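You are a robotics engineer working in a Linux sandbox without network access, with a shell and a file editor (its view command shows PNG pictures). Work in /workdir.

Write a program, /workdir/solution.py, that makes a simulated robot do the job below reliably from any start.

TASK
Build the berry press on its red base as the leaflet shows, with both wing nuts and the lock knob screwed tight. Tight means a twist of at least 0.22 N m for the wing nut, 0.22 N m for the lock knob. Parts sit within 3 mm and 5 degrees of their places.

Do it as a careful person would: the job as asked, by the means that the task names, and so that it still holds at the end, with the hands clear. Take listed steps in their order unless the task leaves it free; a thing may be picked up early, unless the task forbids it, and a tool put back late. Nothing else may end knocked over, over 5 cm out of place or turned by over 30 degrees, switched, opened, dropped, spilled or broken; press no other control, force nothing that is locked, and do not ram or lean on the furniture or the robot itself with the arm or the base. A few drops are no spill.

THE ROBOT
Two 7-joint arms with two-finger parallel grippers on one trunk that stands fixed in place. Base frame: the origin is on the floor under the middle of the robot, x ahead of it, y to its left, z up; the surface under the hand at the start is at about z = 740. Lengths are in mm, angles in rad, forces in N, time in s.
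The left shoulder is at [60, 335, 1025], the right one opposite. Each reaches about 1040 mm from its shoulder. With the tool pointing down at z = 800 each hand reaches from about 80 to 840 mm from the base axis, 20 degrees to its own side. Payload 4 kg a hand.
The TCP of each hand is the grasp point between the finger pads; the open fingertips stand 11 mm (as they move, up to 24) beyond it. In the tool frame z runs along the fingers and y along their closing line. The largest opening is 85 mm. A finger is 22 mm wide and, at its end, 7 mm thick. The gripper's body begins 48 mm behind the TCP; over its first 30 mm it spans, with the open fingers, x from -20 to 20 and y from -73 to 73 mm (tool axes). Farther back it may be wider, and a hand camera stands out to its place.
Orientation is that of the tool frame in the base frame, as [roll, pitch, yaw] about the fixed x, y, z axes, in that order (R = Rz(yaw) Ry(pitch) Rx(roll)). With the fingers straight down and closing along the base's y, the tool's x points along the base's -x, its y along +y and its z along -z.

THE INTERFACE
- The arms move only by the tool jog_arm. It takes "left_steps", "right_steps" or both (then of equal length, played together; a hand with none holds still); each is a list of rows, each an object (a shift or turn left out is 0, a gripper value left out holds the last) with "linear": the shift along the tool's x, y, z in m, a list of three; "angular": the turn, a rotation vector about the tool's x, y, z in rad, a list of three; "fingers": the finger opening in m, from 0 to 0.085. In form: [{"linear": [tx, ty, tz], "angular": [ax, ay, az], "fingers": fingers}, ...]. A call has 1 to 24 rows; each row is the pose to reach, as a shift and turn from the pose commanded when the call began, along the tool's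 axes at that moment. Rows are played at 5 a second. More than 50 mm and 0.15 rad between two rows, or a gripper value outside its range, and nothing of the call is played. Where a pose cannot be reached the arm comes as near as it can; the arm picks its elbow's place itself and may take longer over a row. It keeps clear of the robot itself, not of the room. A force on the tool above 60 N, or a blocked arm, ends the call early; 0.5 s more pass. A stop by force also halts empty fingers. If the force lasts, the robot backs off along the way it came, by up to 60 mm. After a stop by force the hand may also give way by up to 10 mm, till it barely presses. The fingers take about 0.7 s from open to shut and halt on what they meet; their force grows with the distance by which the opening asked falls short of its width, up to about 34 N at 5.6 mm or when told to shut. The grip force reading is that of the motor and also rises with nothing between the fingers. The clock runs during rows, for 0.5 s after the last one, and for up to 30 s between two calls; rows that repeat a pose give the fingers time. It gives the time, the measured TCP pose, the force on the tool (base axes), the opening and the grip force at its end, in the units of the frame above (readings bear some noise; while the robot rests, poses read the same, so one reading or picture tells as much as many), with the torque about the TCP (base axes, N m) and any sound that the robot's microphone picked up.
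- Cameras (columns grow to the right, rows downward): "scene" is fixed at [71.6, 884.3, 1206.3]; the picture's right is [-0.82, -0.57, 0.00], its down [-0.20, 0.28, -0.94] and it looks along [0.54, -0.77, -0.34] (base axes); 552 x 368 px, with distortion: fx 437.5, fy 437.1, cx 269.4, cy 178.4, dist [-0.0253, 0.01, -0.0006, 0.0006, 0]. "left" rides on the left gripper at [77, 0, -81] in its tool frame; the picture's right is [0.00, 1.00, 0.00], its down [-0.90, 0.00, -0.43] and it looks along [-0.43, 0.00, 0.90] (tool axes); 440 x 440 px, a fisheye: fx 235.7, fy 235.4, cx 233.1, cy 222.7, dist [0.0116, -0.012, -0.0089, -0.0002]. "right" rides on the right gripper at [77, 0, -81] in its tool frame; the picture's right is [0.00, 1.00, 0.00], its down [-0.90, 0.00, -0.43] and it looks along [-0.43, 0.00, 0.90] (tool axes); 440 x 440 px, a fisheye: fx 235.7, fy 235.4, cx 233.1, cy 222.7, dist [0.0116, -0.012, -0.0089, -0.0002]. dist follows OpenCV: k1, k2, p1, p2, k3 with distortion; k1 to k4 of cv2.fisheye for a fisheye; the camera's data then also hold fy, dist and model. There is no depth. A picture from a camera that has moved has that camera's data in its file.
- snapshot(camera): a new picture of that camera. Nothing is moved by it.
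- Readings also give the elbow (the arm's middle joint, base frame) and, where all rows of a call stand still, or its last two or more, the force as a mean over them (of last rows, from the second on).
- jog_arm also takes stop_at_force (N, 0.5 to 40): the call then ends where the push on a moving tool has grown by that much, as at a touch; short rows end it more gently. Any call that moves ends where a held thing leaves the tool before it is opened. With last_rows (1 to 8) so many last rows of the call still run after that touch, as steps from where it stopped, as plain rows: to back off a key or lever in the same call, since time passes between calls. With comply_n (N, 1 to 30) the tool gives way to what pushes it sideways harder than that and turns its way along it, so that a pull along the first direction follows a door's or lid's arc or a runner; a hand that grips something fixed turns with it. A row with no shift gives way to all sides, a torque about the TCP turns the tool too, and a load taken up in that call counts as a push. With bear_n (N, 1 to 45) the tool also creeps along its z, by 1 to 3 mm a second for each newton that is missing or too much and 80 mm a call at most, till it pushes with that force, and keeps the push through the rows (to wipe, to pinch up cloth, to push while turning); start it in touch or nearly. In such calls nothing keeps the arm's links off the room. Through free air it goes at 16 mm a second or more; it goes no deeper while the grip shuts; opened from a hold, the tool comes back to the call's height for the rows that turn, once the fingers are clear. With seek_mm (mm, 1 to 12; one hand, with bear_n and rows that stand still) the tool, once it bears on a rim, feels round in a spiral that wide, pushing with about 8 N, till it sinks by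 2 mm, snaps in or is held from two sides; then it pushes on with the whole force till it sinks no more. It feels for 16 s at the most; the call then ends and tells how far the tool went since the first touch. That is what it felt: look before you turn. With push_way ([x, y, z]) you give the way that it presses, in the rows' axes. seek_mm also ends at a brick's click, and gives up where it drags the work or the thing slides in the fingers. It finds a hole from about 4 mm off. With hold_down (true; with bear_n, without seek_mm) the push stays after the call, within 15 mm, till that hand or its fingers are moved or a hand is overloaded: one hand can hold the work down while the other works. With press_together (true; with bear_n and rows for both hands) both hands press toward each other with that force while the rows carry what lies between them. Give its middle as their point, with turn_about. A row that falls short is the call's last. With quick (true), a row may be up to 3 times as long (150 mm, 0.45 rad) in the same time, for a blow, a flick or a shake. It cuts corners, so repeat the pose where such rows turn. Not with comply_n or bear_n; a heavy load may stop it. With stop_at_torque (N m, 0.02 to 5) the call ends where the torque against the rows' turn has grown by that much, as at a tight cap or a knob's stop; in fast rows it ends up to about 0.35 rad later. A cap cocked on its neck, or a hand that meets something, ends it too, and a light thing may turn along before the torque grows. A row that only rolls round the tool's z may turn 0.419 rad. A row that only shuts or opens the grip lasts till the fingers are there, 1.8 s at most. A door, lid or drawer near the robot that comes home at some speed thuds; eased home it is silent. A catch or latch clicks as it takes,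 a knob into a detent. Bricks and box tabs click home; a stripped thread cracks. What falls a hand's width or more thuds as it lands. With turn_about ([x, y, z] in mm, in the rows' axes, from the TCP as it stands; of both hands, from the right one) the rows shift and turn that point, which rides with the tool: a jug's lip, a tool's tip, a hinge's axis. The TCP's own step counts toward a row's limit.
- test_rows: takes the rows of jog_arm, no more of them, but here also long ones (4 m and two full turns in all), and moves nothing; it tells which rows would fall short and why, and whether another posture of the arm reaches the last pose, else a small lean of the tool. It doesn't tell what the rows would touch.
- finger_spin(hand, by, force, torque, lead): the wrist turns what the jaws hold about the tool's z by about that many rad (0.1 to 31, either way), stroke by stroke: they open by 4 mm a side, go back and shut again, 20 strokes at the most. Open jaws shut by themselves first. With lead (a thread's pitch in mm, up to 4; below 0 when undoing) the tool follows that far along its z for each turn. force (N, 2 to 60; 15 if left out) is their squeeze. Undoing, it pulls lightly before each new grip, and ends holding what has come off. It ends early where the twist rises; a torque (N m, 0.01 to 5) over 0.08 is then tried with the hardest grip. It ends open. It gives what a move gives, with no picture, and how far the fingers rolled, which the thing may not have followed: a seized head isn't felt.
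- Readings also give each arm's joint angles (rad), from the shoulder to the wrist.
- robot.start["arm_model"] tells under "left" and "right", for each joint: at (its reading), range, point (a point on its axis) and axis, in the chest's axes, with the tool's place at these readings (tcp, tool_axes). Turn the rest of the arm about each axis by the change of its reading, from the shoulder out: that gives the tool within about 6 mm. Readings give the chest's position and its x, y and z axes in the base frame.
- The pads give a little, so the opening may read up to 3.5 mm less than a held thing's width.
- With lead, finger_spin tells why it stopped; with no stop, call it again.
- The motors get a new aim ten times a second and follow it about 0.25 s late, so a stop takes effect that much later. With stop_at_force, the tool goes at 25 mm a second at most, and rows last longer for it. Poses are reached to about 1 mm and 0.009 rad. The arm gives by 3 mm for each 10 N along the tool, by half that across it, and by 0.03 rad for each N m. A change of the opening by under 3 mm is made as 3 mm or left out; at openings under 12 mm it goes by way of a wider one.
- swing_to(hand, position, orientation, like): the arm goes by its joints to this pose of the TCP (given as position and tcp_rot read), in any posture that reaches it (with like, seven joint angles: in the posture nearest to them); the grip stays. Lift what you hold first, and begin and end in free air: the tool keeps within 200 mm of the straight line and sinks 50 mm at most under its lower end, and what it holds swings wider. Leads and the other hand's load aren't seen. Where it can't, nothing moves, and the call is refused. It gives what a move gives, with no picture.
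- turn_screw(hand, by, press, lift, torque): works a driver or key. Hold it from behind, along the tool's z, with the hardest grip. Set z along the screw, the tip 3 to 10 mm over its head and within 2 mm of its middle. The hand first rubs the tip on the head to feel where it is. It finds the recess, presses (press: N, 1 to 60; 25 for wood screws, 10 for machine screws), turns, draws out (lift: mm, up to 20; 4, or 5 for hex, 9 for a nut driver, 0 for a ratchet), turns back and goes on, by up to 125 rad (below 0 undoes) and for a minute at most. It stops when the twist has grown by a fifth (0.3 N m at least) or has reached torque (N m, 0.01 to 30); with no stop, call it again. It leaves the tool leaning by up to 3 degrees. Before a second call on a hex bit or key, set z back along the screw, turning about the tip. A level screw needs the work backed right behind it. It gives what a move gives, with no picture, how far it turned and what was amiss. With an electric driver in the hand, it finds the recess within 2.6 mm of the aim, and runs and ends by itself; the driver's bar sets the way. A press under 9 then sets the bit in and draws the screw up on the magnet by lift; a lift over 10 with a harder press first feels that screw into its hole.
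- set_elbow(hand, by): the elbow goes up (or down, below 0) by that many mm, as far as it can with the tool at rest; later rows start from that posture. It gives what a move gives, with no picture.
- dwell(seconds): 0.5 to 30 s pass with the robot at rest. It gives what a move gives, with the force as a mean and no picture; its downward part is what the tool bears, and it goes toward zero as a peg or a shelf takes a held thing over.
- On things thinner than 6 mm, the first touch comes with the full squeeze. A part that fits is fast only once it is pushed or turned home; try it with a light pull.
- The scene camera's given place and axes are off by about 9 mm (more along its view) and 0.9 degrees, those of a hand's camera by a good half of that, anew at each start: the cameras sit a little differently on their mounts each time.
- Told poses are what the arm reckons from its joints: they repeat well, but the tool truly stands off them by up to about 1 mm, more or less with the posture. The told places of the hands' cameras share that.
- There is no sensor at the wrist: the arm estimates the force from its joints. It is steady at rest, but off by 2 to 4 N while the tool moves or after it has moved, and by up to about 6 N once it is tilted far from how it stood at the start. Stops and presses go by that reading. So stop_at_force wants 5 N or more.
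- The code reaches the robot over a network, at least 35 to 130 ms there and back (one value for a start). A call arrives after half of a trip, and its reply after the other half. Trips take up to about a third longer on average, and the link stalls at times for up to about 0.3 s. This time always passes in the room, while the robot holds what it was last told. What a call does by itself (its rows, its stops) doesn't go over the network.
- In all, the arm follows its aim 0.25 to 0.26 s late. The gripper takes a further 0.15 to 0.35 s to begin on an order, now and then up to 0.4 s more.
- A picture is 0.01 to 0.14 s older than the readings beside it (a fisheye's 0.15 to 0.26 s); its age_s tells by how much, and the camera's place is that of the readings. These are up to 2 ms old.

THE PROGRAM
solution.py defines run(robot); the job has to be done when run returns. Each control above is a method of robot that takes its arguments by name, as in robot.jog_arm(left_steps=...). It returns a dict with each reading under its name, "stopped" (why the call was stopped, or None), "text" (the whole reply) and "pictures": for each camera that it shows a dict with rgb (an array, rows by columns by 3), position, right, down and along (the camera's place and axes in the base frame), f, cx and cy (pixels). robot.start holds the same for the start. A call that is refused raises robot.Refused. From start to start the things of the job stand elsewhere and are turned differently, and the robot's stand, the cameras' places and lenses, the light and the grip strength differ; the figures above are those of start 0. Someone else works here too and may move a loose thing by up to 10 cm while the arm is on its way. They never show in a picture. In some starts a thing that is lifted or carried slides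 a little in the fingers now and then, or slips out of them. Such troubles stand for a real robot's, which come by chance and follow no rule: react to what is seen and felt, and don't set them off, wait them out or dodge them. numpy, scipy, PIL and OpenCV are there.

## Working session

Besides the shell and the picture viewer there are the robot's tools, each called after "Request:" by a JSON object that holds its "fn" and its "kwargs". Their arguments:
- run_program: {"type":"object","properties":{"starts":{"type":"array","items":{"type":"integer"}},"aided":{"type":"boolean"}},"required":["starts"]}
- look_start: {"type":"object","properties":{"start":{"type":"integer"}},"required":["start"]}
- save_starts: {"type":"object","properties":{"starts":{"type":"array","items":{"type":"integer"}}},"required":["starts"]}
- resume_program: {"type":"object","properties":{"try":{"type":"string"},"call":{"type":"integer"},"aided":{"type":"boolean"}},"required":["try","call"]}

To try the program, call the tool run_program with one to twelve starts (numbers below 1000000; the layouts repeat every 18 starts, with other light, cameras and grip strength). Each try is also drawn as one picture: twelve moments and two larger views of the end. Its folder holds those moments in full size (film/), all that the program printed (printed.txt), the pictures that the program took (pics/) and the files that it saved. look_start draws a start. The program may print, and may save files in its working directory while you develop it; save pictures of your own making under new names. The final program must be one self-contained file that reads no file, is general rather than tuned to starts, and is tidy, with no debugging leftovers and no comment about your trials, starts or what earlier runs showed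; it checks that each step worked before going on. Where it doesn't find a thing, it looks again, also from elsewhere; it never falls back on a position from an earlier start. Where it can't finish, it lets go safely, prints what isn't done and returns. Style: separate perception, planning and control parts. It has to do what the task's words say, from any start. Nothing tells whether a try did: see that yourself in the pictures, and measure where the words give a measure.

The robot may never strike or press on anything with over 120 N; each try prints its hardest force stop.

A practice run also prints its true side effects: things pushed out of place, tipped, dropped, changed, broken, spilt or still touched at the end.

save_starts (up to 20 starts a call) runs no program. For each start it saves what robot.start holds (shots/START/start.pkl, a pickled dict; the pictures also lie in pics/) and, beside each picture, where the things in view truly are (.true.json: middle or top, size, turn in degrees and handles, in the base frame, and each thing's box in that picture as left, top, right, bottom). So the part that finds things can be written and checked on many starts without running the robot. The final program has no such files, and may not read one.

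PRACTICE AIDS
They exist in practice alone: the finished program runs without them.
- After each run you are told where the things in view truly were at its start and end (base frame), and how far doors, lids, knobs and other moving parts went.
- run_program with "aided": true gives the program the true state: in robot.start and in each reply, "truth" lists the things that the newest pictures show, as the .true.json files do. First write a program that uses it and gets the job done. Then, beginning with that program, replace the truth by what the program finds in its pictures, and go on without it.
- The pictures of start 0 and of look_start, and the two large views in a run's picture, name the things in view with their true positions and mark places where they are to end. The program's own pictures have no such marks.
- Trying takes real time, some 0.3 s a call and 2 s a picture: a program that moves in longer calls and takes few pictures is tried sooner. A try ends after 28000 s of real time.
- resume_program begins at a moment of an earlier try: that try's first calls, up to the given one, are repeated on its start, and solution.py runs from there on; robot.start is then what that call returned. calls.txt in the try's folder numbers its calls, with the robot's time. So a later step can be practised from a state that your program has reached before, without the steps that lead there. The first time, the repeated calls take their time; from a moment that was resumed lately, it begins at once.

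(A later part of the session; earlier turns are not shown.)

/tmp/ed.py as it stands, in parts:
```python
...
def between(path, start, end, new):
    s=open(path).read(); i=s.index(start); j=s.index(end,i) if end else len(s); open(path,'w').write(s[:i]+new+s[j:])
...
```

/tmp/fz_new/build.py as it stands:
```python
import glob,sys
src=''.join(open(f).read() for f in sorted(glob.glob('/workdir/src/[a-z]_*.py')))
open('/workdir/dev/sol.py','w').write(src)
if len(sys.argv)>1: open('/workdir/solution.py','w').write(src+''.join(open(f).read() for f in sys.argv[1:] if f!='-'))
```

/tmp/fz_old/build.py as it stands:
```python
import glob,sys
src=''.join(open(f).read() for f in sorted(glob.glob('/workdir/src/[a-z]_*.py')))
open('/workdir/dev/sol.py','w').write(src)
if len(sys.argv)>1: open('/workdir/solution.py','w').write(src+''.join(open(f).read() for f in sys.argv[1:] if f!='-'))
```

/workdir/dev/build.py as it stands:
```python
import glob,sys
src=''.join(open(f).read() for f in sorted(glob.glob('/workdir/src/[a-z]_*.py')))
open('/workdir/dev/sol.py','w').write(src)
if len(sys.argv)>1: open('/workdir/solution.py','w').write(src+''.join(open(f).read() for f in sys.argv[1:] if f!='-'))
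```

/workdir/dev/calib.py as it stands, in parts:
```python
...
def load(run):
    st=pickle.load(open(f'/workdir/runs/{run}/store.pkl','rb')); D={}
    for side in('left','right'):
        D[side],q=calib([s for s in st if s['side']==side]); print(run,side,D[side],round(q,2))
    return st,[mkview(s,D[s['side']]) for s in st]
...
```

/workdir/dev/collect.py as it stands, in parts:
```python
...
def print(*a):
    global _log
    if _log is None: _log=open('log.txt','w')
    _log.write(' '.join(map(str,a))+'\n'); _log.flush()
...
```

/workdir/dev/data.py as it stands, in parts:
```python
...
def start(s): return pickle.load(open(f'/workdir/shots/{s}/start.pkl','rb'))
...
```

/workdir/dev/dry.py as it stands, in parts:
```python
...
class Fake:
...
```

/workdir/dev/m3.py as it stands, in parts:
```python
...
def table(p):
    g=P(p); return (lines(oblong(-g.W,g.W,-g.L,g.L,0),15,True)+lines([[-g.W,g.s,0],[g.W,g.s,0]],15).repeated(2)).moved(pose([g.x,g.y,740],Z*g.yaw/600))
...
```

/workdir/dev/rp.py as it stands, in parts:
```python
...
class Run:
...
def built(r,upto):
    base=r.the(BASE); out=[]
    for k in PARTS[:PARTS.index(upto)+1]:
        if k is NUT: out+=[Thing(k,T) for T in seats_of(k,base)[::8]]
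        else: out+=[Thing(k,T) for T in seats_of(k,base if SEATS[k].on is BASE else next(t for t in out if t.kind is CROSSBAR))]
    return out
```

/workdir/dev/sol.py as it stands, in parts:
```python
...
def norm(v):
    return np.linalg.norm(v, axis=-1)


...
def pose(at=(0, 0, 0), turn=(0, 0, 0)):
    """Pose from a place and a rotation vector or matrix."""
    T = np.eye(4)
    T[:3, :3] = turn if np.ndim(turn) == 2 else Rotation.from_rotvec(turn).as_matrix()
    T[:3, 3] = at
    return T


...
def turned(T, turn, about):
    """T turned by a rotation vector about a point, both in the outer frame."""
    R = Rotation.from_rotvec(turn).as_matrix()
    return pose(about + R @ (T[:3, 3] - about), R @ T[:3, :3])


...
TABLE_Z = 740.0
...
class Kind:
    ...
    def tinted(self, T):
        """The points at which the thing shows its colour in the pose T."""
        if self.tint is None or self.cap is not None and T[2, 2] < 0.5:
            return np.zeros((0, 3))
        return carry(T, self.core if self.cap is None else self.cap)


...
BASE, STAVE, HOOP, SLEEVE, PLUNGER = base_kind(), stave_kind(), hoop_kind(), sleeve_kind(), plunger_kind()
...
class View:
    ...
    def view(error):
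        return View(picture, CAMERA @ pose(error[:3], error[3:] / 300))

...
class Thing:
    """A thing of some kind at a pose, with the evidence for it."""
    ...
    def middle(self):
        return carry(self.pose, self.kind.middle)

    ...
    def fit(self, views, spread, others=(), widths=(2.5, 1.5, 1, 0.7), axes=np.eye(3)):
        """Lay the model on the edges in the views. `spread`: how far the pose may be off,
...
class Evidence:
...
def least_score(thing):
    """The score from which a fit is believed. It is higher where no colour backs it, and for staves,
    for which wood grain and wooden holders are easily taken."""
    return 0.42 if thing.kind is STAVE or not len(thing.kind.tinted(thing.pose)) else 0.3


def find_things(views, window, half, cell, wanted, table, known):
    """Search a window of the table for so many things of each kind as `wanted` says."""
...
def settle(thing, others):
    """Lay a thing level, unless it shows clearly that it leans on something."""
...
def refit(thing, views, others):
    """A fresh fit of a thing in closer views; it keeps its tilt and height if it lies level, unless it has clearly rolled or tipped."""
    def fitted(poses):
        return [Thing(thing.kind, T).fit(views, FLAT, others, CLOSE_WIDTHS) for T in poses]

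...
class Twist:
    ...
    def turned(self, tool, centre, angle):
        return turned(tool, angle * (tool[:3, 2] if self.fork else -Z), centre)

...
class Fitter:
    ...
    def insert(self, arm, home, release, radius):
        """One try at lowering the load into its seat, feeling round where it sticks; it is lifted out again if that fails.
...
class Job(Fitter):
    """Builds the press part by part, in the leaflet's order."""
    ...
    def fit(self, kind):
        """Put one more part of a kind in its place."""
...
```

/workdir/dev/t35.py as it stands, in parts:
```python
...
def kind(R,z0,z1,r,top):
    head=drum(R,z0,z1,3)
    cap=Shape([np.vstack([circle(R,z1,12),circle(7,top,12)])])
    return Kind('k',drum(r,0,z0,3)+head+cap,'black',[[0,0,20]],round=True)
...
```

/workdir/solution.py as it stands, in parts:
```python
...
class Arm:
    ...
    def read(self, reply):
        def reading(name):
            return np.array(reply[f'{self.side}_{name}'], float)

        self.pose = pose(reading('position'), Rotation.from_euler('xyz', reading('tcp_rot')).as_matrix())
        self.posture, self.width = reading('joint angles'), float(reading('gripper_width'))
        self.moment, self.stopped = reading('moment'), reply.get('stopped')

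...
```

```bash
cd /workdir && cat dev/ed.py | head -20; cat dev/dry.py; cat dev/wrap.py; sed -n 1,165p src/e_control.py
```

```text
import re
def sub(path, old, new, count=1):
    s=open(path).read(); assert s.count(old)>=1, (path, old[:60]); assert count!=1 or s.count(old)==1, ('many', old[:60]); open(path,'w').write(s.replace(old,new))
def between(path, start, end, new):
    s=open(path).read(); i=s.index(start); j=s.index(end,i) if end else len(s); open(path,'w').write(s[:i]+new+s[j:])
A,B,C,P,E,F=['/workdir/src/'+n for n in ('a_geometry.py','b_models.py','c_perception.py','d_planning.py','e_control.py','f_job.py')]
from data import *
import sol,os
from sol import *
cv2.setNumThreads(1); import warnings; warnings.simplefilter('ignore')
VERB=os.environ.get('V')
class Fake:
    class Refused(Exception): pass
    def __init__(s,st):
        s.start=st; s.ch={k:Chain(st,k) for k in SIDES}; s.q={k:s.ch[k].told.copy() for k in SIDES}; s.T={k:s.ch[k].forward(s.q[k][None])[0][0] for k in SIDES}; s.w={k:85 for k in SIDES}; s.t=0; s.hold=0; s.swings=0; s.short=0
    def reply(s):
        r={'stopped':None}
        for k in SIDES:
            r[k+'_position']=s.T[k][:3,3]; r[k+'_tcp_rot']=Rotation.from_matrix(s.T[k][:3,:3]).as_euler('xyz'); r[k+'_joint angles']=s.q[k]; r[k+'_gripper_width']=s.w[k]; r[k+'_contact_force']=r[k+'_moment']=[0,0,0]
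        return r
    def jog_arm(s,left_steps=None,right_steps=None,**kw):
        k='left' if left_steps else 'right'; rows=left_steps or right_steps
        P=[s.T[k]]+[s.T[k]@pose(np.array(r['linear'])*1000,r['angular']) for r in rows]
        for a,b in zip(P,P[1:]): assert norm((a-b)[:3,3])<50 and norm(turn_between(a,b))<.42
        Q=s.ch[k].track(s.q[k],np.array(P))
        if Q is None: s.short+=1; print('   SHORT',P[-1][:3,3],s.q[k])
        else: s.q[k]=Q[-1]; s.T[k]=P[-1]
        if 'fingers' in rows[-1]: s.w[k]=rows[-1]['fingers']*1000 or s.hold
        s.t+=.6+sum(max(.2,norm((a-b)[:3,3])/25*('stop_at_force' in kw)) for a,b in zip(P,P[1:])); return s.reply()
    def swing_to(s,hand,position,orientation,like):
        T=pose(position,Rotation.from_euler('xyz',orientation).as_matrix()); c=s.ch[hand]; q=np.array(like)
        for _ in range(8):
            F,p,a=(x[0] for x in c.forward(q[None])); J=np.hstack([np.cross(a,F[:3,3]-p)/1000,a]).T; q=q+J.T@np.linalg.solve(J@J.T+1e-4*np.eye(6),np.r_[(T-F)[:3,3]/1000,turn_between(F,T)])
        s.t+=1+abs(q-s.q[hand]).max()/.35; s.q[hand]=q; s.T[hand]=T; s.swings+=1; return s.reply()
    def dwell(s,seconds): s.t+=seconds; return s.reply()
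    def snapshot(s,camera): return {'pictures':{camera:None}}
Arm.look=lambda s:None
Job.confirm=lambda *a:np.eye(4)
Job.look_past=lambda s,arm,view:view
Job.check_load=lambda *a:True
Job.find_on_thread=lambda *a:8
Job.measure_press=lambda s,arm,view,kind:s.the(SEATS[kind].on).pose
Job.check_seated=lambda s,arm,thing,home:setattr(thing,"pose",s.the(SEATS[thing.kind].on).pose@home)
sol.log=lambda *a:None; sol.vs=lambda *a:''; sol.fit_on_thread=lambda k,T,*a:Thing(k,T)
class D: reply={'text':''}
sol.D=D
obt=Room.best_twist
def bt(s,thing,*a):
    w=obt(s,thing,*a); s.log.append(f'TW{w and w.arm.side[0]}{w and tilt(w.tool)}'); return w
Room.best_twist=bt
owo=Room.way_to_the_open
def wo(s,*a): s.log.append('OPEN'); return owo(s,*a)
Room.way_to_the_open=wo
osh=Job.shove
def sh(s,p):
    s.log.append(f'SHOVE{p.thing.kind.name[-4:]}{p.thing.middle[:2].round()}{p.moves[-1][:2,3].round()}t{tilt(p.tool)}'); osh(s,p); t=Thing(p.thing.kind,p.end); s.room.things.append(t)
Job.shove=sh
oi=Mishap.__init__
def mi(s,m): CUR[0].log.append('!'+m[:22].replace(' ','_')); oi(s,m)
Mishap.__init__=mi; CUR=[0]
Lookout.search=Lookout.views_of=lambda *a:[]
def tilt(T): return round(np.degrees(np.arccos(np.clip(-T[2,2],-1,1))))
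of=Job.fetch
def fetch(s,p):
    p.arm.robot.hold=p.width;  s.log.append(f'{p.thing.kind.name[-5:]}:{p.arm.side[0]}{tilt(p.tool)}/w{p.width:.0f}/c{p.cost:.1f}'+(f'/moves{len(p.moves)}:{norm((p.moves[-1]@p.tool-p.tool)[:2,3]):.0f}' if p.moves[-1][:2,3].any() else '')); return of(s,p)
Job.fetch=fetch
orl=Job.release
def rel(s,arm):
    s.log[-1]+=f'>{tilt(arm.pose)}'+('T' if arm.carried.pose[2,3]<775 or arm.load.kind is STAVE and norm((arm.carried.pose-s.the(BASE).pose)[:2,3])>70 else ''); return orl(s,arm)
Job.release=rel
def once(f,static):
    def g(*a):
        next(f(*a)); yield 6, True
    return staticmethod(g) if static else g
Job.fork_strokes=once(Job.fork_strokes,False); Job.grip_strokes=once(Job.grip_strokes,True)
def go(n):
    t0=time.process_time(); R=Fake(start(n)); J=Job(R); J.log=J.room.log=[]; CUR[0]=J; table,W=world(n)
    J.room.floor=TABLE_Z+235; shots=J.lookout.tour([(*x,365) for x in J.lookout.STATIONS]); J.room.floor=TABLE_Z; ts=R.t
    J.room.table.pose=table; J.room.things=W; V=survey(n)[1]
    for t in W: t.views=nearest_views(V,t.middle); settle(t,J.room.without(t))
    try:
        for kind in PARTS:
            for _ in range(sum(t.kind is kind for t in W)): J.fit(kind)
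    except Stuck as e: J.log.append('STUCK '+str(e))
    J.withdraw()
    print(n,'shots',len(shots),f'survey {ts:.0f}s total {R.t:.0f}s cpu {time.process_time()-t0:.0f} swings',R.swings,'short',R.short,' '.join(J.log),flush=True)
if __name__=='__main__':
    for n in map(int,sys.argv[1:]): go(n)


# ---------------- dev wrapper (never in the final program) ----------------
import os, pickle, time, traceback, warnings, glob
warnings.simplefilter('ignore')
np.set_printoptions(suppress=True, precision=1, linewidth=250)
START = int(os.getcwd().split('start')[1].split('_')[0]) if 'start' in os.getcwd() else -1
KINDS = {k.name: k for k in [*STOCK, LEAFLET, TABLE]}
NAMES = {'base':'base','stave':'stave','hoop':'hoop','sleeve':'sleeve','plunger':'plunger','crossbar':'crossbar','nut':'wing nut','handle':'handle','knob':'lock knob','rack':'rack','rest':'rest'}
class D: n = 0; t = 0; truth = []; job = None; looks = []; depth = 0; resume = None; all_truth = {}; t0 = time.process_time()
def log(*a):
    with open('log.txt', 'a') as f: print(f'[{D.n} {D.t:.0f}s]', *a, file=f)
def tilt(T): return round(np.degrees(np.arccos(np.clip(-T[2, 2], -1, 1))))
def vs(thing):
    c = [t for t in D.truth if NAMES.get(t['name'].split()[-1]) == thing.kind.name]
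    if not c: return 'no truth'
    t = min(c, key=lambda t: norm(t['centre'] - thing.middle))
    yaw = np.degrees(np.arctan2(thing.pose[1, 0], thing.pose[0, 0]))
    return f"est-true {thing.middle - t['centre']} tilt {np.degrees(np.arccos(np.clip(thing.pose[2,2],-1,1))):.0f}/{t['tilt']} yaw {yaw:.0f}/{t['yaw']:.0f}"
class Proxy:
    def __init__(s, robot): s.r = robot; s.Refused = robot.Refused; s.start = robot.start
    def __getattr__(s, name):
        def call(**kw):
            reply = getattr(s.r, name)(**kw)
            D.n += 1; D.t = reply.get('time_s', D.t); D.reply = reply
            if reply.get('truth'): D.truth = reply['truth']
            side = kw.get('hand') or ('left' if 'left_steps' in kw else 'right' if 'right_steps' in kw else None)
            with open('calls.log', 'a') as f:
                opts = {k: (np.round(v, 2).tolist() if not isinstance(v, (str, bool)) else v) for k, v in kw.items() if 'steps' not in k and k not in ('like', 'orientation')}
                more = ''
                if side:
                    g = lambda k: np.array(reply[f'{side}_{k}'])
                    more = f"{side[0]} {len(kw.get(side + '_steps', []))} p{g('position')} F{g('contact_force')} M{g('moment').tolist()} w{g('gripper_width')}/{g('grasp_force')} q7 {g('joint angles')[6]}"
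                print(D.n, f'{D.t:.1f}', name, opts or '', more, (reply.get('stopped') or '')[:110], file=f)
            return reply
        return call
def things_state(things): return [(t.kind.name, t.pose.copy(), t.support, t.colour, t.shown) for t in things]
def save_state(job, name):
    st = dict(call=D.n, start={k: v for k, v in job.arms[0].robot.start.items() if k != 'truth'}, table=job.room.table.pose, things=things_state(job.room.things),
              fitted=[job.room.things.index(t) for t in job.fitted if t in job.room.things], tight=[job.room.things.index(t) for t in job.tight], views=[t.views[:3] if t not in job.fitted else [] for t in job.room.things],
              arms=[(a.mount, a.gain, a.parked, None, a.load and (a.load.kind.name, a.load.held, a.load.width, a.load.opening)) for a in job.arms])
    st['views'] = [[v.__dict__ for v in vs_] for vs_ in st['views']]
    pickle.dump(st, open(f'state_{D.n}.pkl', 'wb')); log('STATE', name, f'cpu {time.process_time() - D.t0:.0f}')
def load_state(robot, st):
    now = robot.start; robot.start = st['start']; job = Job(robot); D.n = st['call']
    job.room.table.pose = st['table']
    for (n, T, su, co, sh), views in zip(st['things'], st['views']):
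        t = Thing(KINDS[n], T); t.support, t.colour, t.shown = su, co, sh; job.room.things.append(t)
        for d in views: v = View.__new__(View); v.__dict__.update(d); v.margin = 0.; t.views.append(v)
    job.fitted.extend(job.room.things[k] for k in st['fitted']); job.tight.extend(job.room.things[k] for k in st['tight'])
    for a, (m, g, p, aim, load) in zip(job.arms, st['arms']):
        a.mount, a.gain, a.parked = m, g, p
        a.load = load and Load(KINDS[load[0]], *load[1:], np.eye(4)); a.rest()
    return job
def after(cls, name, say):
    old = getattr(cls, name)
    def new(*a, **k):
        r = old(*a, **k); m = say(r, *a, **k)
        if m: log(m)
        return r
    setattr(cls, name, new)
def before(cls, name, say):
    old = getattr(cls, name)
    def new(*a, **k):
        m = say(*a, **k)
        if m: log(m)
        return old(*a, **k)
    setattr(cls, name, new)
def keep_look(view, arm):
    arm.rest()
    d = {k: v for k, v in view.__dict__.items()}
    d['rgb'] = cv2.imencode('.png', view.rgb)[1]
    pickle.dump(dict(call=D.n, view=d, side=arm.side, tool=arm.pose, things=things_state(D.job.room.things), truth=D.truth,
                     load=arm.load and (arm.load.kind.name, arm.load.held, arm.load.width)), open('looks.pkl', 'ab'))
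after(Arm, 'look', keep_look)
before(Mishap, '__init__', lambda s, m: 'MISHAP ' + m)
before(Job, 'fetch', lambda s, p: f'FETCH {p.thing.kind.name} at {p.thing.middle} {p.arm.side} tilt {tilt(p.tool)} w {p.width} cost {p.cost:.1f} direct {getattr(p, "direct", None)} moves {len(p.moves)} {(p.moves[-1] @ p.tool - p.tool)[:3, 3]}')
after(Job, 'confirm', lambda r, s, arm, t: f' confirm moved {norm(carry(r, t.middle) - t.middle):.1f} turn {np.degrees(norm(turn_between(np.eye(4), r))):.1f} {vs(t)}')
_fih = fit_in_hand
def fit_in_hand(kind, T, tool, *a, **k):
    t = _fih(kind, T, tool, *a, **k)
    log(f' in hand support {t.support:.2f} shown {t.shown:.2f} moved {(t.middle - carry(T, kind.middle)) @ tool[:3, :3]} turn {np.degrees(turn_between(T, t.pose)) @ tool[:3, :3]} {vs(t)}'); return t
_fst = fit_standing
def fit_standing(parts, *a):
    t = _fst(parts, *a); log(f' press support {t.support:.2f} shown {t.shown:.2f} moved {(t.pose - parts[0].pose)[:3, 3]} at {t.pose[:2, 3]}'); return t
_fot = fit_on_thread
def fit_on_thread(kind, T, *a):
    t = _fot(kind, T, *a); log(f' on thread score {t.score:.2f} shown {t.shown:.2f} moved {t.middle - carry(T, kind.middle)} {vs(t)}'); return t
_wr = Job.wrench
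def _wrench(arm, o):
    n = D.n; r = _wr(arm, o); log(f' WRENCH {r} calls {D.n - n} {vs([t for t in D.job.fitted if t.kind is NUT][-1])}'); return r
Job.wrench = staticmethod(_wrench)
before(Job, 'find_on_thread', lambda s, arm, t, top, doubt: f' turns {s.turns[t]:.1f}' + ' DOUBT' * int(doubt))
def _cap(s, *a, **k):
    if D.t > 3600: raise Stuck('dev time cap')
before(Job, 'advance', _cap)
before(Room, 'way_to_the_open', lambda s, arm, w: f'TO THE OPEN {arm.side} {arm.posture}')
after(Room, 'hemmed_in', lambda r, s, t, b: r and f'HEMMED {t.kind.name} {t.middle}')
before(Job, 'release', lambda s, arm, *a: f' release at {arm.carried.middle} tool tilt {tilt(arm.pose)} F {D.reply.get(arm.side + "_contact_force")}')
before(Job, 'set_down', lambda s, arm, *a: 'SET DOWN')
before(Lookout, 'search_near', lambda s, spot, *a: f'SEARCH NEAR {spot}')
before(Lookout, 'search_everywhere', lambda s, kind: f'SEARCH EVERYWHERE {kind.name}')
after(Lookout, 'search', lambda r, s, *a: f' missing { {k.name: n for k, n in s.missing.items()} }')
_fos = fit_on_seat
def fit_on_seat(kind, T, views, others):
    t = _fos(kind, T, views, others); log(f' on seat support {t.support:.2f} shown {t.shown:.2f} views {len(views)} misfit {misfit(kind, t.pose, T):.2f} moved {t.middle - carry(T, kind.middle)} {vs(t)}'); return t
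before(Job, 'shove', lambda s, p: f'SHOVE {p.thing.kind.name} at {p.thing.middle} {p.arm.side} tilt {tilt(p.tool)} slide {p.moves[-1][:3, 3]} to {carry(p.end, p.thing.kind.middle)}')
after(Room, 'best_twist', lambda p, *a: f'TWIST {p and (p.arm.side, tilt(p.tool), p.posture)}')
after(Arm, 'seek', lambda r, s, radius: f' SEEK {radius} {(s.stopped or "")[30:60]}')
after(Job, 'fit', lambda r, s, kind: save_state(s, kind.name))
after(Lookout, 'first_survey', lambda r, s: save_state(D.job, 'survey'))
def plan(job): job.build()
def summary():
    L = open('log.txt').read().splitlines()
    print(' | '.join((l.split('] ', 1)[1].replace('MISHAP ', '').replace('the ', '').strip()[:34] if 'left the tool' not in l else 'SLIP') for l in L if 'MISHAP' in l or ' turns' in l or 'DROP' in l)[:500], f'| {D.t:.0f}s')
def run(robot):
    cv2.setNumThreads(1)
    robot = Proxy(robot)
    try:
        if D.resume:
            job = D.job = load_state(robot, pickle.load(open(D.resume, 'rb')))
            Lookout.first_survey = lambda s: None
        else:
            job = D.job = Job(robot)
        plan(job)
        job.withdraw()
    except Stuck as e:
        log('STUCK', e); print('STUCK', e); job.withdraw()
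    except Exception:
        log(traceback.format_exc()); print('CRASH', traceback.format_exc()[-300:])
    log(f'END cpu {time.process_time() - D.t0:.0f}'); summary()


# ======================================================================================
# Control: the arms, their travel through the room, and looking around
# ======================================================================================

class Mishap(Exception):
    """A step went wrong; it can be tried again."""


class Load:
    """A thing in a hand: its pose in the tool frame, the width that is held, the opening that frees it,
    and the tool's pose when it was taken."""

    def __init__(self, kind, held, width, opening, taken_at):
        self.kind, self.held, self.width, self.opening, self.taken_at = kind, held, width, opening, taken_at

    @property
    def grasp(self):
        return Grasps([inverse(self.held)], [self.width], [self.opening], [0.0])


class Arm:
    """One arm: its readings, its camera, and what it holds. Moves start from the measured pose."""

    def __init__(self, robot, side):
        self.robot, self.side, self.chain = robot, side, Chain(robot.start, side)
        self.mount, self.gain = CAMERA, np.ones(3)
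        self.load, self.parked = None, False
        self.read(robot.start)

    def read(self, reply):
        def reading(name):
            return np.array(reply[f'{self.side}_{name}'], float)

        self.pose = pose(reading('position'), Rotation.from_euler('xyz', reading('tcp_rot')).as_matrix())
        self.posture, self.width = reading('joint angles'), float(reading('gripper_width'))
        self.moment, self.stopped = reading('moment'), reply.get('stopped')

    @property
    def load_points(self):
        if not self.load:
            return np.zeros((0, 3))
        skin = self.load.kind.skin
        return carry(self.load.held, skin[::len(skin) // 200 + 1])

    @property
    def carried(self):
        return Thing(self.load.kind, self.pose @ self.load.held)

    @property
    def holds(self):
        return bool(self.load) and self.width > 0.4 * self.load.width

    def jog(self, moves, fingers=None, **options):
        """One call of rows, given as poses in the tool frame; tells whether it ran to its end."""
        rows = [{'linear': (T[:3, 3] / 1000).tolist(), 'angular': turn_between(np.eye(4), T).tolist()} for T in moves]
        for row in rows if fingers is not None else ():
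            row['fingers'] = float(min(fingers, 85)) / 1000
        try:
            self.read(self.robot.jog_arm(**{f'{self.side}_steps': rows}, **options))
        except self.robot.Refused as refusal:
            raise Mishap(f'the move was refused ({refusal})') from None
        return not self.stopped

    def play(self, path, fingers=None, **options):
        """Jog through the poses; tells whether the hand got to the last one."""
        for part in np.array_split(path, (len(path) + 23) // 24) if len(path) else ():
            if not self.jog(inverse(self.pose) @ part, fingers, **options):
                return False
            if norm((self.pose - part[-1])[:3, 3]) > 6.5:
                return False
        return True

    def go(self, goal, step=STEP, **options):
        return self.play(stepped([self.pose, goal], step, TURN), **options)

    def roll(self, angle, step=ROLL, **options):
        """Turn the hand about its fingers' axis."""
        angles = np.linspace(0, angle, int(abs(angle) / step) + 2)[1:]
        return self.jog([pose(turn=Z * a) for a in angles], **options)

    def grip(self, width):
        for _ in range(3):
            before = self.width
            self.jog([np.eye(4)] * 2, width)
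            if abs(self.width - width) < 2 or abs(self.width - before) < 1:
                break

    def seek(self, radius):
        """Press the load down and feel round for the hole that it belongs in."""
        self.jog([np.eye(4)] * 3, bear_n=8, seek_mm=radius, push_way=(-Z @ self.pose[:3, :3]).tolist())

    def dab(self, depth, spacing):
        """Touch the load down all round where it has stuck, till it sinks by `depth`."""
        stuck = self.pose
        for aside in spacing * np.vstack([circle(1, 0, 6), circle(1.9, 0, 10, 0.3)]):
            self.play([shifted(self.pose, 4 * Z), shifted(stuck, aside + 4 * Z)])
            if self.go(shifted(stuck, aside - min(depth, 6) * Z), 1.5, stop_at_force=7) or not self.holds:
                self.go(shifted(stuck, aside - depth * Z), 4, stop_at_force=10)
                break

    def swing(self, goal, posture, halvings=3):
        """Go to a pose by the joints, in shorter legs where that is refused; tells whether the hand got there."""
        R = goal[:3, :3]
        angles = [np.arctan2(R[2, 1], R[2, 2]), np.arctan2(-R[2, 0], np.hypot(R[0, 0], R[1, 0])), np.arctan2(R[1, 0], R[0, 0])]
        try:
            self.read(self.robot.swing_to(hand=self.side, position=goal[:3, 3].tolist(), orientation=[float(a) for a in angles],
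                                          like=posture.tolist()))
        except self.robot.Refused as refusal:
            self.stopped, half = str(refusal), (self.posture + posture) / 2
            legs = (self.chain.forward(half[None])[0][0], half), (goal, posture)
            return halvings > 0 and all(self.swing(*leg, halvings - 1) for leg in legs)
        return not self.stopped

    def rest(self, seconds=0.5):
        self.read(self.robot.dwell(seconds=seconds))

    def picture(self):
        self.rest()
        return self.robot.snapshot(camera=self.side)['pictures'][self.side]

    def view_of(self, picture, tool, width):
        view = View(picture, camera_pose(picture, tool, self.mount), [(round(width), tool)])
        view.gain = self.gain
        return view

    def look(self):
        return self.view_of(self.picture(), self.pose, self.width)


class Crew:
    """Both arms; one works while the other is parked."""

    def __init__(self, robot):
        self.arms = [Arm(robot, side) for side in SIDES]
        self.room = Room(guess_table(robot.start['pictures'].values()), self.arms)

    def travel(self, arm, goal, posture, onward=(), fingers=None):
        for other in self.arms:
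            if other is not arm:
                self.park(other)
        arm.parked = False
        self.follow(arm, goal, posture, onward, fingers)

    def follow(self, arm, goal, posture, onward=(), fingers=None):
        width = round(max(arm.width, fingers or 0))
        route = self.room.route(arm, goal, posture, onward, width)
        path = self.room.way_to_the_open(arm, width) if route is None else None
        if path is not None and arm.play(path):
            route = self.room.route(arm, goal, posture, onward, width)
        if route is None or not (arm.play(route[0], fingers) and all(arm.swing(*stop) for stop in route[1])):
            if not arm.load or route is None or arm.holds:
                self.room.failures.append(onward[0] if len(onward) else goal)
            raise Mishap('no free route' if route is None else f'halted on the way ({arm.stopped})')
        if fingers is not None and abs(arm.width - fingers) > 2:
            arm.grip(fingers)

    def park(self, arm):
        if not arm.parked:
            self.follow(arm, *self.room.homes[arm])
            arm.parked = True


class Lookout:
```

```bash
cd /workdir && sed -n 95,300p src/d_planning.py
```

```text
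        share = np.linspace(0, 1, int(spent[-1] / 0.06) + 3)
        postures = np.column_stack([np.interp(share * spent[-1], spent, joint) for joint in np.transpose(vias)])
        tools = self.forward(postures)[0]
        tools = shifted(tools, np.outer(1 - share, (start - tools[0])[:3, 3]) + np.outer(share, (goal - tools[-1])[:3, 3]))
        return postures, np.concatenate([[start], tools[1:-1], [goal]])

    def track(self, posture, tools):
        """The postures that the arm takes as it follows tool poses, or None where it would fall short."""
        path = [posture]
        for tool in self.forward(posture[None])[0] @ inverse(tools[0]) @ tools[1:]:
            for share in (0.5, 1, 1):
                posture, error = self.nearer(posture, tool, share)
            if error > 0.01 or self.slack(posture) < 0.04 or posture[3] < 0.25 or abs(posture - path[-1]).max() > 0.6:
                return None
            path.append(posture)

    def arm_balls(self, postures):
        """Middles of balls that hold the upper arm and the forearm."""
        _, points, _ = self.forward(postures)
        shoulder, elbow, wrist = points[:, 1:2], points[:, 3:4], points[:, 5:6]
        share = np.linspace(0, 1, 6)[:, None]
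        return np.concatenate([shoulder + (elbow - shoulder) * share[2:], elbow + (wrist - elbow) * share[1:]], 1)


ARM_RADIUS = 56.0


@functools.lru_cache(maxsize=None)
def gripper_balls(width):
    """Balls (middle, radius) that fill the hand, in the tool frame."""
    y, tip = width / 2, fingertip(width)
    groups = [(lattice([-11, -5.5, 0, 5.5, 11], [y, y + 7], [tip]), 0), (lattice([-11, 11], [y, y + 7], tip - np.arange(4, 25, 4)), 0),
              (lattice([-7.5, -2.5, 2.5, 7.5], [y + 3.5], tip - np.arange(3.5, 36, 6)), 3.5),
              (lattice([-3, 3], [y + 8.5], tip - np.arange(11, 42, 7)), 5)]
    for a, b, half in finger_links(width):
        groups.append(([[x, *spot] for x in (7 - half, half - 7) for spot in np.linspace(a, b, 4)], 8))
    groups += [(np.array(points) * [1, -1, 1], radius) for points, radius in groups]
    groups += [(lattice([0], [-9, 9], [-63]), 15), (lattice([0], [-20, 20], [-80]), 24),
               (lattice([0], [0], np.arange(-112, -250, -26)), 44), (lattice([0], [0], [-275, -310]), 52),
               (lattice([-40], [0], [-95, -112]), 22), ([[82, 0, -97]], 24), ([[62, 0, -110], [45, 0, -120]], 15),
               (lattice([56], [-25, 0, 25], [-155]), 26)]
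    return np.vstack([np.column_stack([points, np.full(len(points), radius)]) for points, radius in groups])


class Grasps:
    """Tool poses in a thing's frame, with the width that is held, the opening round it and a cost.
    `hung` are these poses once the thing is lifted; they differ where it swings in the fingers."""

    def __init__(self, poses, widths, openings, costs, hung=None):
        self.poses, self.widths, self.openings, self.costs = map(np.array, (poses, widths, openings, costs))
        self.hung = self.poses if hung is None else np.array(hung)

    def drawn_back(self, by):
        return Grasps(backed(self.poses, by), self.widths, self.openings, self.costs + 0.6 * by, backed(self.hung, by))

    def only(self, rows):
        return Grasps(self.poses[rows], self.widths[rows], self.openings[rows], self.costs[rows], self.hung[rows])

    def lifted(self):
        return Grasps(self.hung, self.widths, self.openings, self.costs)


def bearing(kind, G, width):
    """For each pad, those of its points (tool frame, 1.5 mm apart) that bear on a thing in the grasp G."""
    pad = lattice(np.arange(-9.75, 10, 1.5), [width / 2 - 0.9], fingertip(width) - np.arange(1.25, 30, 1.5))
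    return [points[kind.shape.gap(carry(G, points), 0, 1) < 0] for points in (pad, pad * [1, -1, 1])]


def pivot(kind, G, width):
    """The spot between the pads (tool frame) about which a thing in the grasp G can swing."""
    return np.vstack([*bearing(kind, G, width), Z * (fingertip(width) - 7)]).mean(0) * [1, 0, 1]


def pinches(kind, spots, closing, ahead, width, tilts, depths, plays=(12,), wanted_area=120, cost=0.0):
    """Grasps that close along an axis on spots of a thing; tilts (degrees) turn the fingers about that axis,
    depths say how far the tips pass the spot, plays how much wider the fingers come."""
    rows = []
    for spot, tilt, depth in itertools.product(spots, np.radians(tilts), depths):
        z = Rotation.from_rotvec(closing * tilt).apply(ahead)
        for side in (1, -1):
            G = aimed(spot + z * (depth - fingertip(width)), z, np.cross(side * closing, z))
            area = 2.25 * min(map(len, bearing(kind, G, width)))
            for play in plays if area > 0.4 * wanted_area else ():
                balls = gripper_balls(width + play)
                points = np.vstack([carry(backed(G, back), balls[:, :3]) for back in (0, 12)])
                if kind.shape.gap(points, np.tile(balls[:, 3], 2), 2).min() > 1.5:
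                    rows.append((G, width, width + play, cost + 3 * ramp(area, wanted_area, 0) ** 2 * 2 + ramp(play, 14, 0)))
    return rows


def in_sight(points, width):
    """Which points, given in the tool frame, the hand's camera sees."""
    return (unit(points - CAMERA[:3, 3]) @ CAMERA[:3, 2] > 0.66) & ~gripper_shape(width).hides(points, CAMERA[:3, 3])


@functools.lru_cache(maxsize=None)
def grasps_of(kind):
    """The grasps on a kind of thing, leaving out those that its symmetry repeats."""
    def upright(rows, tilt_cost):
        return [(G, width, opening, cost + tilt_cost * np.arccos(np.clip(-G[2, 2], -1, 1))) for G, width, opening, cost in rows]

    few, many = [0, -12, 12, -24, 24, -36, 36], [0, 12, 24, 36, 48, 60, 75, 90]
    if kind is STAVE:
        rows = (pinches(kind, [Z * 55], Y, -Z, 36, range(0, 40, 10), (6, 9, 14), (7, 14))
                + pinches(kind, [Z * 46], X, -Z, 12, range(0, 90, 10), (8, 14), (10,), 240)
                + pinches(kind, [Z * 0, Z * 25], X, -Z, 12, (60, 90), (8,), (10,), 240))
        for tilt in (20, 30, 38, 45, 52, 60, 70, 80, 90):
            corner = 11 * heading(np.radians(tilt))
            spots = [X * (corner[0] - 4.2) + Z * (corner[1] + lowest) for lowest in (46, 42, 37, 31, 24, 10, -11)]
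            rows += pinches(kind, spots, Y, -Z, 36, [tilt], [0], (7, 14))
        foot = lattice([-6, 6], [-18, 18], [-50, -65, -80])
        rows = [(G, width, opening, cost + 1.5 * (1 - in_sight(carry(inverse(G), foot), width).mean())
                 + 2 * ramp(norm((G @ CAMERA)[:2, 3]), 70, 20)) for G, width, opening, cost in rows]
    elif kind is HOOP:
        rows = upright(pinches(kind, [X * 62.8 + Z * 21], X, -Z, 19, few, (6, 8), (12,), 12), 1)
    elif kind is SLEEVE:
        rows = upright(pinches(kind, [X * 44.2 + Z * 121], X, -Z, 4.6, few + [-50, 50, -65, 65], (5, 8), (12,), 30), 1)
    elif kind is PLUNGER:
        rows = upright(pinches(kind, [Z * 116], X, -Z, 31, many, (6, 12), (8, 16), 90), 1)
    elif kind is CROSSBAR:
        rows = upright(pinches(kind, [Z * 78], X, -Z, 10, many[:5], (4, 6.5), (16,), 110)
                       + pinches(kind, [Z * 78], Y, -Z, 10, many[:5], (4, 6.5), (16,), 110, cost=0.6)
                       + pinches(kind, [Z * 83.5], X, -Z, 10, (90,), (5.5,), (20,), 110, cost=0.8)
                       + pinches(kind, [Z * 84.7], X, -Z, 10, (75,), (7,), (20,), 110, cost=0.8), 1)
        # A bar that lies on its side is taken by its square with the pads' corners, so that it can swing down past the collar.
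        rows = [(G, *more, turned(G, -X * 1.45 * (G[2, 2] > -0.5), carry(G, pivot(kind, G, 10)))) for G, *more in rows]
    elif kind is NUT:
        rows = upright(pinches(kind, [Z * 20.5], X, -Z, 43.6, (0, 12, 24, 156, 168, 180), (7, 10), (10,), 4), 1)
        rows += pinches(kind, [Z * 6.5], Y, -Z, 18.4, (0, 20, 35, 145, 160, 180), (3,), (12,), 40, cost=5)
        for lean in (0, 8, -8, 16, -16, 25, -25, 35):
            spot = Y * (8.5 - 11 * abs(np.sin(np.radians(lean)))) + Z * (20.5 - 5 * np.sign(lean))
            level = pinches(kind, [spot], X, -Z, 43.6, [90 - lean], [0], (10,), 4, cost=abs(lean) / 5)
            rolls = () if lean else (NUT_ROLL, -NUT_ROLL)
            rows += level + [(pose(turn=Z * roll) @ G, 42, 54, cost + 1) for G, _, _, cost in level for roll in rolls]
    elif kind is HANDLE:
        rolls = [Rotation.from_rotvec(X * roll).apply([Y, -Z]) for roll in (1.25, np.pi / 2, np.pi - 1.25)]
        rows = upright(pinches(kind, [Z * 9.25], Y, -Z, 23, many[:5], (2, 5, 7), (14,), 200)
                       + pinches(kind, [Z * 9.25], Z, -Y, 18.5, many[:3], (5, 8), (14,), 200), 1)
        rows += [row for y, z in rolls for row in pinches(kind, [X * 27 + Z * 9.25], y, z, 7.6, (0, 20), (7, 9), (10,), 40, cost=2)]
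    else:
        rows = upright(pinches(kind, [Z * 19], X, -Z, 29, many + [110, 135, 160, 180], (4, 7), (14,), 50), 1)
        rows += pinches(kind, [Z * 15.5], X, -Z, 29, (118, 125, 132), (3, 5), (14,), 25, cost=3)
        rows = [(G, width, opening, cost + 2 * ramp(unit((G @ CAMERA)[:3, 3])[2], 0.8, 0.9)) for G, width, opening, cost in rows]
    return Grasps(*zip(*rows))


def turns_of(kind):
    """The turns of a thing in itself that leave it as good for a grasp or a seat."""
    return np.array([pose(turn=Z * k * np.pi / 12) @ twin for k in range(24 if kind.round else 1) for twin in kind.twins])


class Seat:
    """Where a part goes: `on` what, how high over that thing's origin, how far above this it first
    meets the press (`entry`) and is clear of it all round, and where the hand may let go (the first is best).
    A long part tilts rather than slides where it sticks; it is dabbed down at spots `dabs` apart."""

    def __init__(self, on, height, entry, releases, clear=None, dabs=None):
        self.on, self.height, self.entry, self.releases, self.dabs = on, height, entry, releases, dabs
        self.clear = clear or entry + HOVER

    def places(self, seats, costs):
        """The poses in which to let go over these seats, their costs, and the rise from there to the hover."""
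        places = np.concatenate([shifted(seats, Z * release) for release in self.releases])
        return places, np.concatenate([costs + k for k in range(len(self.releases))]), self.clear - self.releases[0]


SEATS = {STAVE: Seat(BASE, 97.5, 23, (13, 15.5), clear=128, dabs=2.6),
         HOOP: Seat(BASE, 136, 19, (7, 10)),
         SLEEVE: Seat(BASE, 40, 119, (5, 9), dabs=1.6),
         PLUNGER: Seat(BASE, 40, 125, (1,), dabs=2.0),
         CROSSBAR: Seat(BASE, BAR_HEIGHT, 28, (1,), dabs=1.2),
         NUT: Seat(BASE, 213.75, 4.25, (0.5,)),
         HANDLE: Seat(CROSSBAR, 70, 29, (1,)),
         KNOB: Seat(CROSSBAR, 95.5, 3.5, (0.5,))}
PARTS = list(SEATS)


def seats_of(kind, carrier):
    if kind is STAVE:
        spots = [pose(turn=Z * k * np.pi / 4) @ pose(X * SLOT_RADIUS) for k in range(8)]
    elif kind is NUT:
        spots = [pose(X * x, Z * k * np.pi / 8) for x in (POST_X, -POST_X) for k in range(8)]
    else:
        spots = [np.eye(4)]
    return shifted(carrier.pose @ np.array(spots), Z * SEATS[kind].height)


class Twist:
    """How a nut or knob is turned: how far it sinks, the height of its centre when it is down, the fingers' opening,
    how far their tips may pass that centre, the hand's possible rolls, and half a stroke.
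    A fork turns about the tool's axis and is lifted between strokes; a grip turns about the thread's."""

    def __init__(self, sink, centre, opening, depths, rolls, window, fork):
        self.sink, self.centre, self.opening = sink, centre, opening
        self.depths, self.rolls, self.window, self.fork = depths, rolls, window, fork

    def turned(self, tool, centre, angle):
        return turned(tool, angle * (tool[:3, 2] if self.fork else -Z), centre)

    def rehearsal(self, tool, centre):
        """Poses that stand for all that the hand does."""
        there = [self.turned(tool, centre, angle) for angle in np.linspace(-self.window, self.window, 13)]
        back = [backed(T, 36 * self.fork) for T in there]
        return np.array(there[6:] + back[::-1] + there[:7] + [backed(tool, 45)])
```

```bash
cd /workdir && python3 - <<'E'
import sys; sys.path.insert(0,'dev')
from ed import *
between(C,"def least_score(thing):","def find_things(",'''def least_score(thing):
    """The score from which a fit is believed. It is higher where no colour backs it, and for staves,
    for which wood grain and wooden holders are easily taken. The plunger's rounded edges are faint against the table."""
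    if thing.kind is not STAVE and len(thing.kind.tinted(thing.pose)):
        return 0.3
    return 0.32 if thing.kind is PLUNGER else 0.42


''')
E
python3 dev/build.py && cat > dev/t98.py <<'E'
import sys; sys.path.insert(0,'/workdir/dev')
from rp import Run,built
import rp
r=Run('036_start4096')
from sol import *
import pickle
P=pickle.load(open('/tmp/p96.pkl','rb'))
for n in (539,542,545,567,570,573,576,602):
    v=r.view(n,85,True); f=refit(Thing(PLUNGER,P),[v],[]); print(n,round(float(norm(v.eye-f.middle))),round(float(f.score),2),round(float(f.shown),2),f.middle.round(1))
known=[t for t in r.things if t.kind not in (PLUNGER,STAVE,HOOP,SLEEVE)]; fitted=built(r,SLEEVE)
V=[r.view(n,85,True) for n in (539,542,545)]
found=find_things(V,pose([382,-880,TABLE_Z]),np.array([150,150]),2.0,{PLUNGER:1},r.table,known+fitted)
print('found',[(round(float(t.score),2),t.middle.round()) for t in found],flush=True)
from dry import *
def trial(T):
    R=Fake(start(4096%18)); J=Job(R); J.log=J.room.log=[]; CUR[0]=J
    J.room.floor=TABLE_Z; J.room.table.pose=r.table.pose; p=Thing(PLUNGER,T); J.room.things=known+fitted+[p]; J.fitted.extend(fitted); settle(p,known)
    try: J.fit(PLUNGER)
    except Stuck as e: J.log.append('STUCK '+str(e))
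    print(R.short,' '.join(J.log),flush=True)
trial(found[0].pose)
for yaw in (1.5,3.0,4.5): trial(turned(found[0].pose,Z*yaw,found[0].middle))
E
cd dev && export OMP_NUM_THREADS=1 OPENBLAS_NUM_THREADS=1 && time timeout 150 python3 t98.py
```

```text
539 366 0.46 1.0 [ 359.8 -762.7  762.5]
542 305 0.49 0.97 [ 359.9 -769.1  770.4]
545 221 0.35 1.0 [ 361.5 -776.   763.6]
567 374 0.49 1.0 [ 359.3 -768.8  771.5]
570 414 0.43 1.0 [ 360.2 -771.4  762.8]
573 432 0.45 1.0 [ 359.6 -766.9  765.9]
576 404 0.44 0.5 [ 359.6 -765.6  764.2]
602 170 0.5 0.88 [ 359.8 -770.6  766.8]
found [(0.37, array([ 361., -769.,  771.]))]
0 unger:r29/w31/c4.2>75T unger:r0/w31/c-1.0>0
0 unger:r44/w31/c3.6>60T unger:r0/w31/c-1.0>0
0 unger:r13/w31/c4.9>90T unger:r0/w31/c-1.0>0
0 unger:r28/w31/c4.1>75T unger:r0/w31/c-1.0>0
real	0m39.163s
user	0m38.172s
sys	0m0.611s
```

```bash
cd /workdir && python3 dev/build.py - && cp solution.py dev/solution_v13.py && diff dev/solution_v12.py solution.py; python3 -c "import ast;ast.parse(open('solution.py').read())" && md5sum solution.py
```

```text
928,929c928,931
<     for which wood grain and wooden holders are easily taken."""
<     return 0.42 if thing.kind is STAVE or not len(thing.kind.tinted(thing.pose)) else 0.3
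---
>     for which wood grain and wooden holders are easily taken. The plunger's rounded edges are faint against the table."""
>     if thing.kind is not STAVE and len(thing.kind.tinted(thing.pose)):
>         return 0.3
>     return 0.32 if thing.kind is PLUNGER else 0.42
891cba05854e3ef8e4912de9151b9758  solution.py
```

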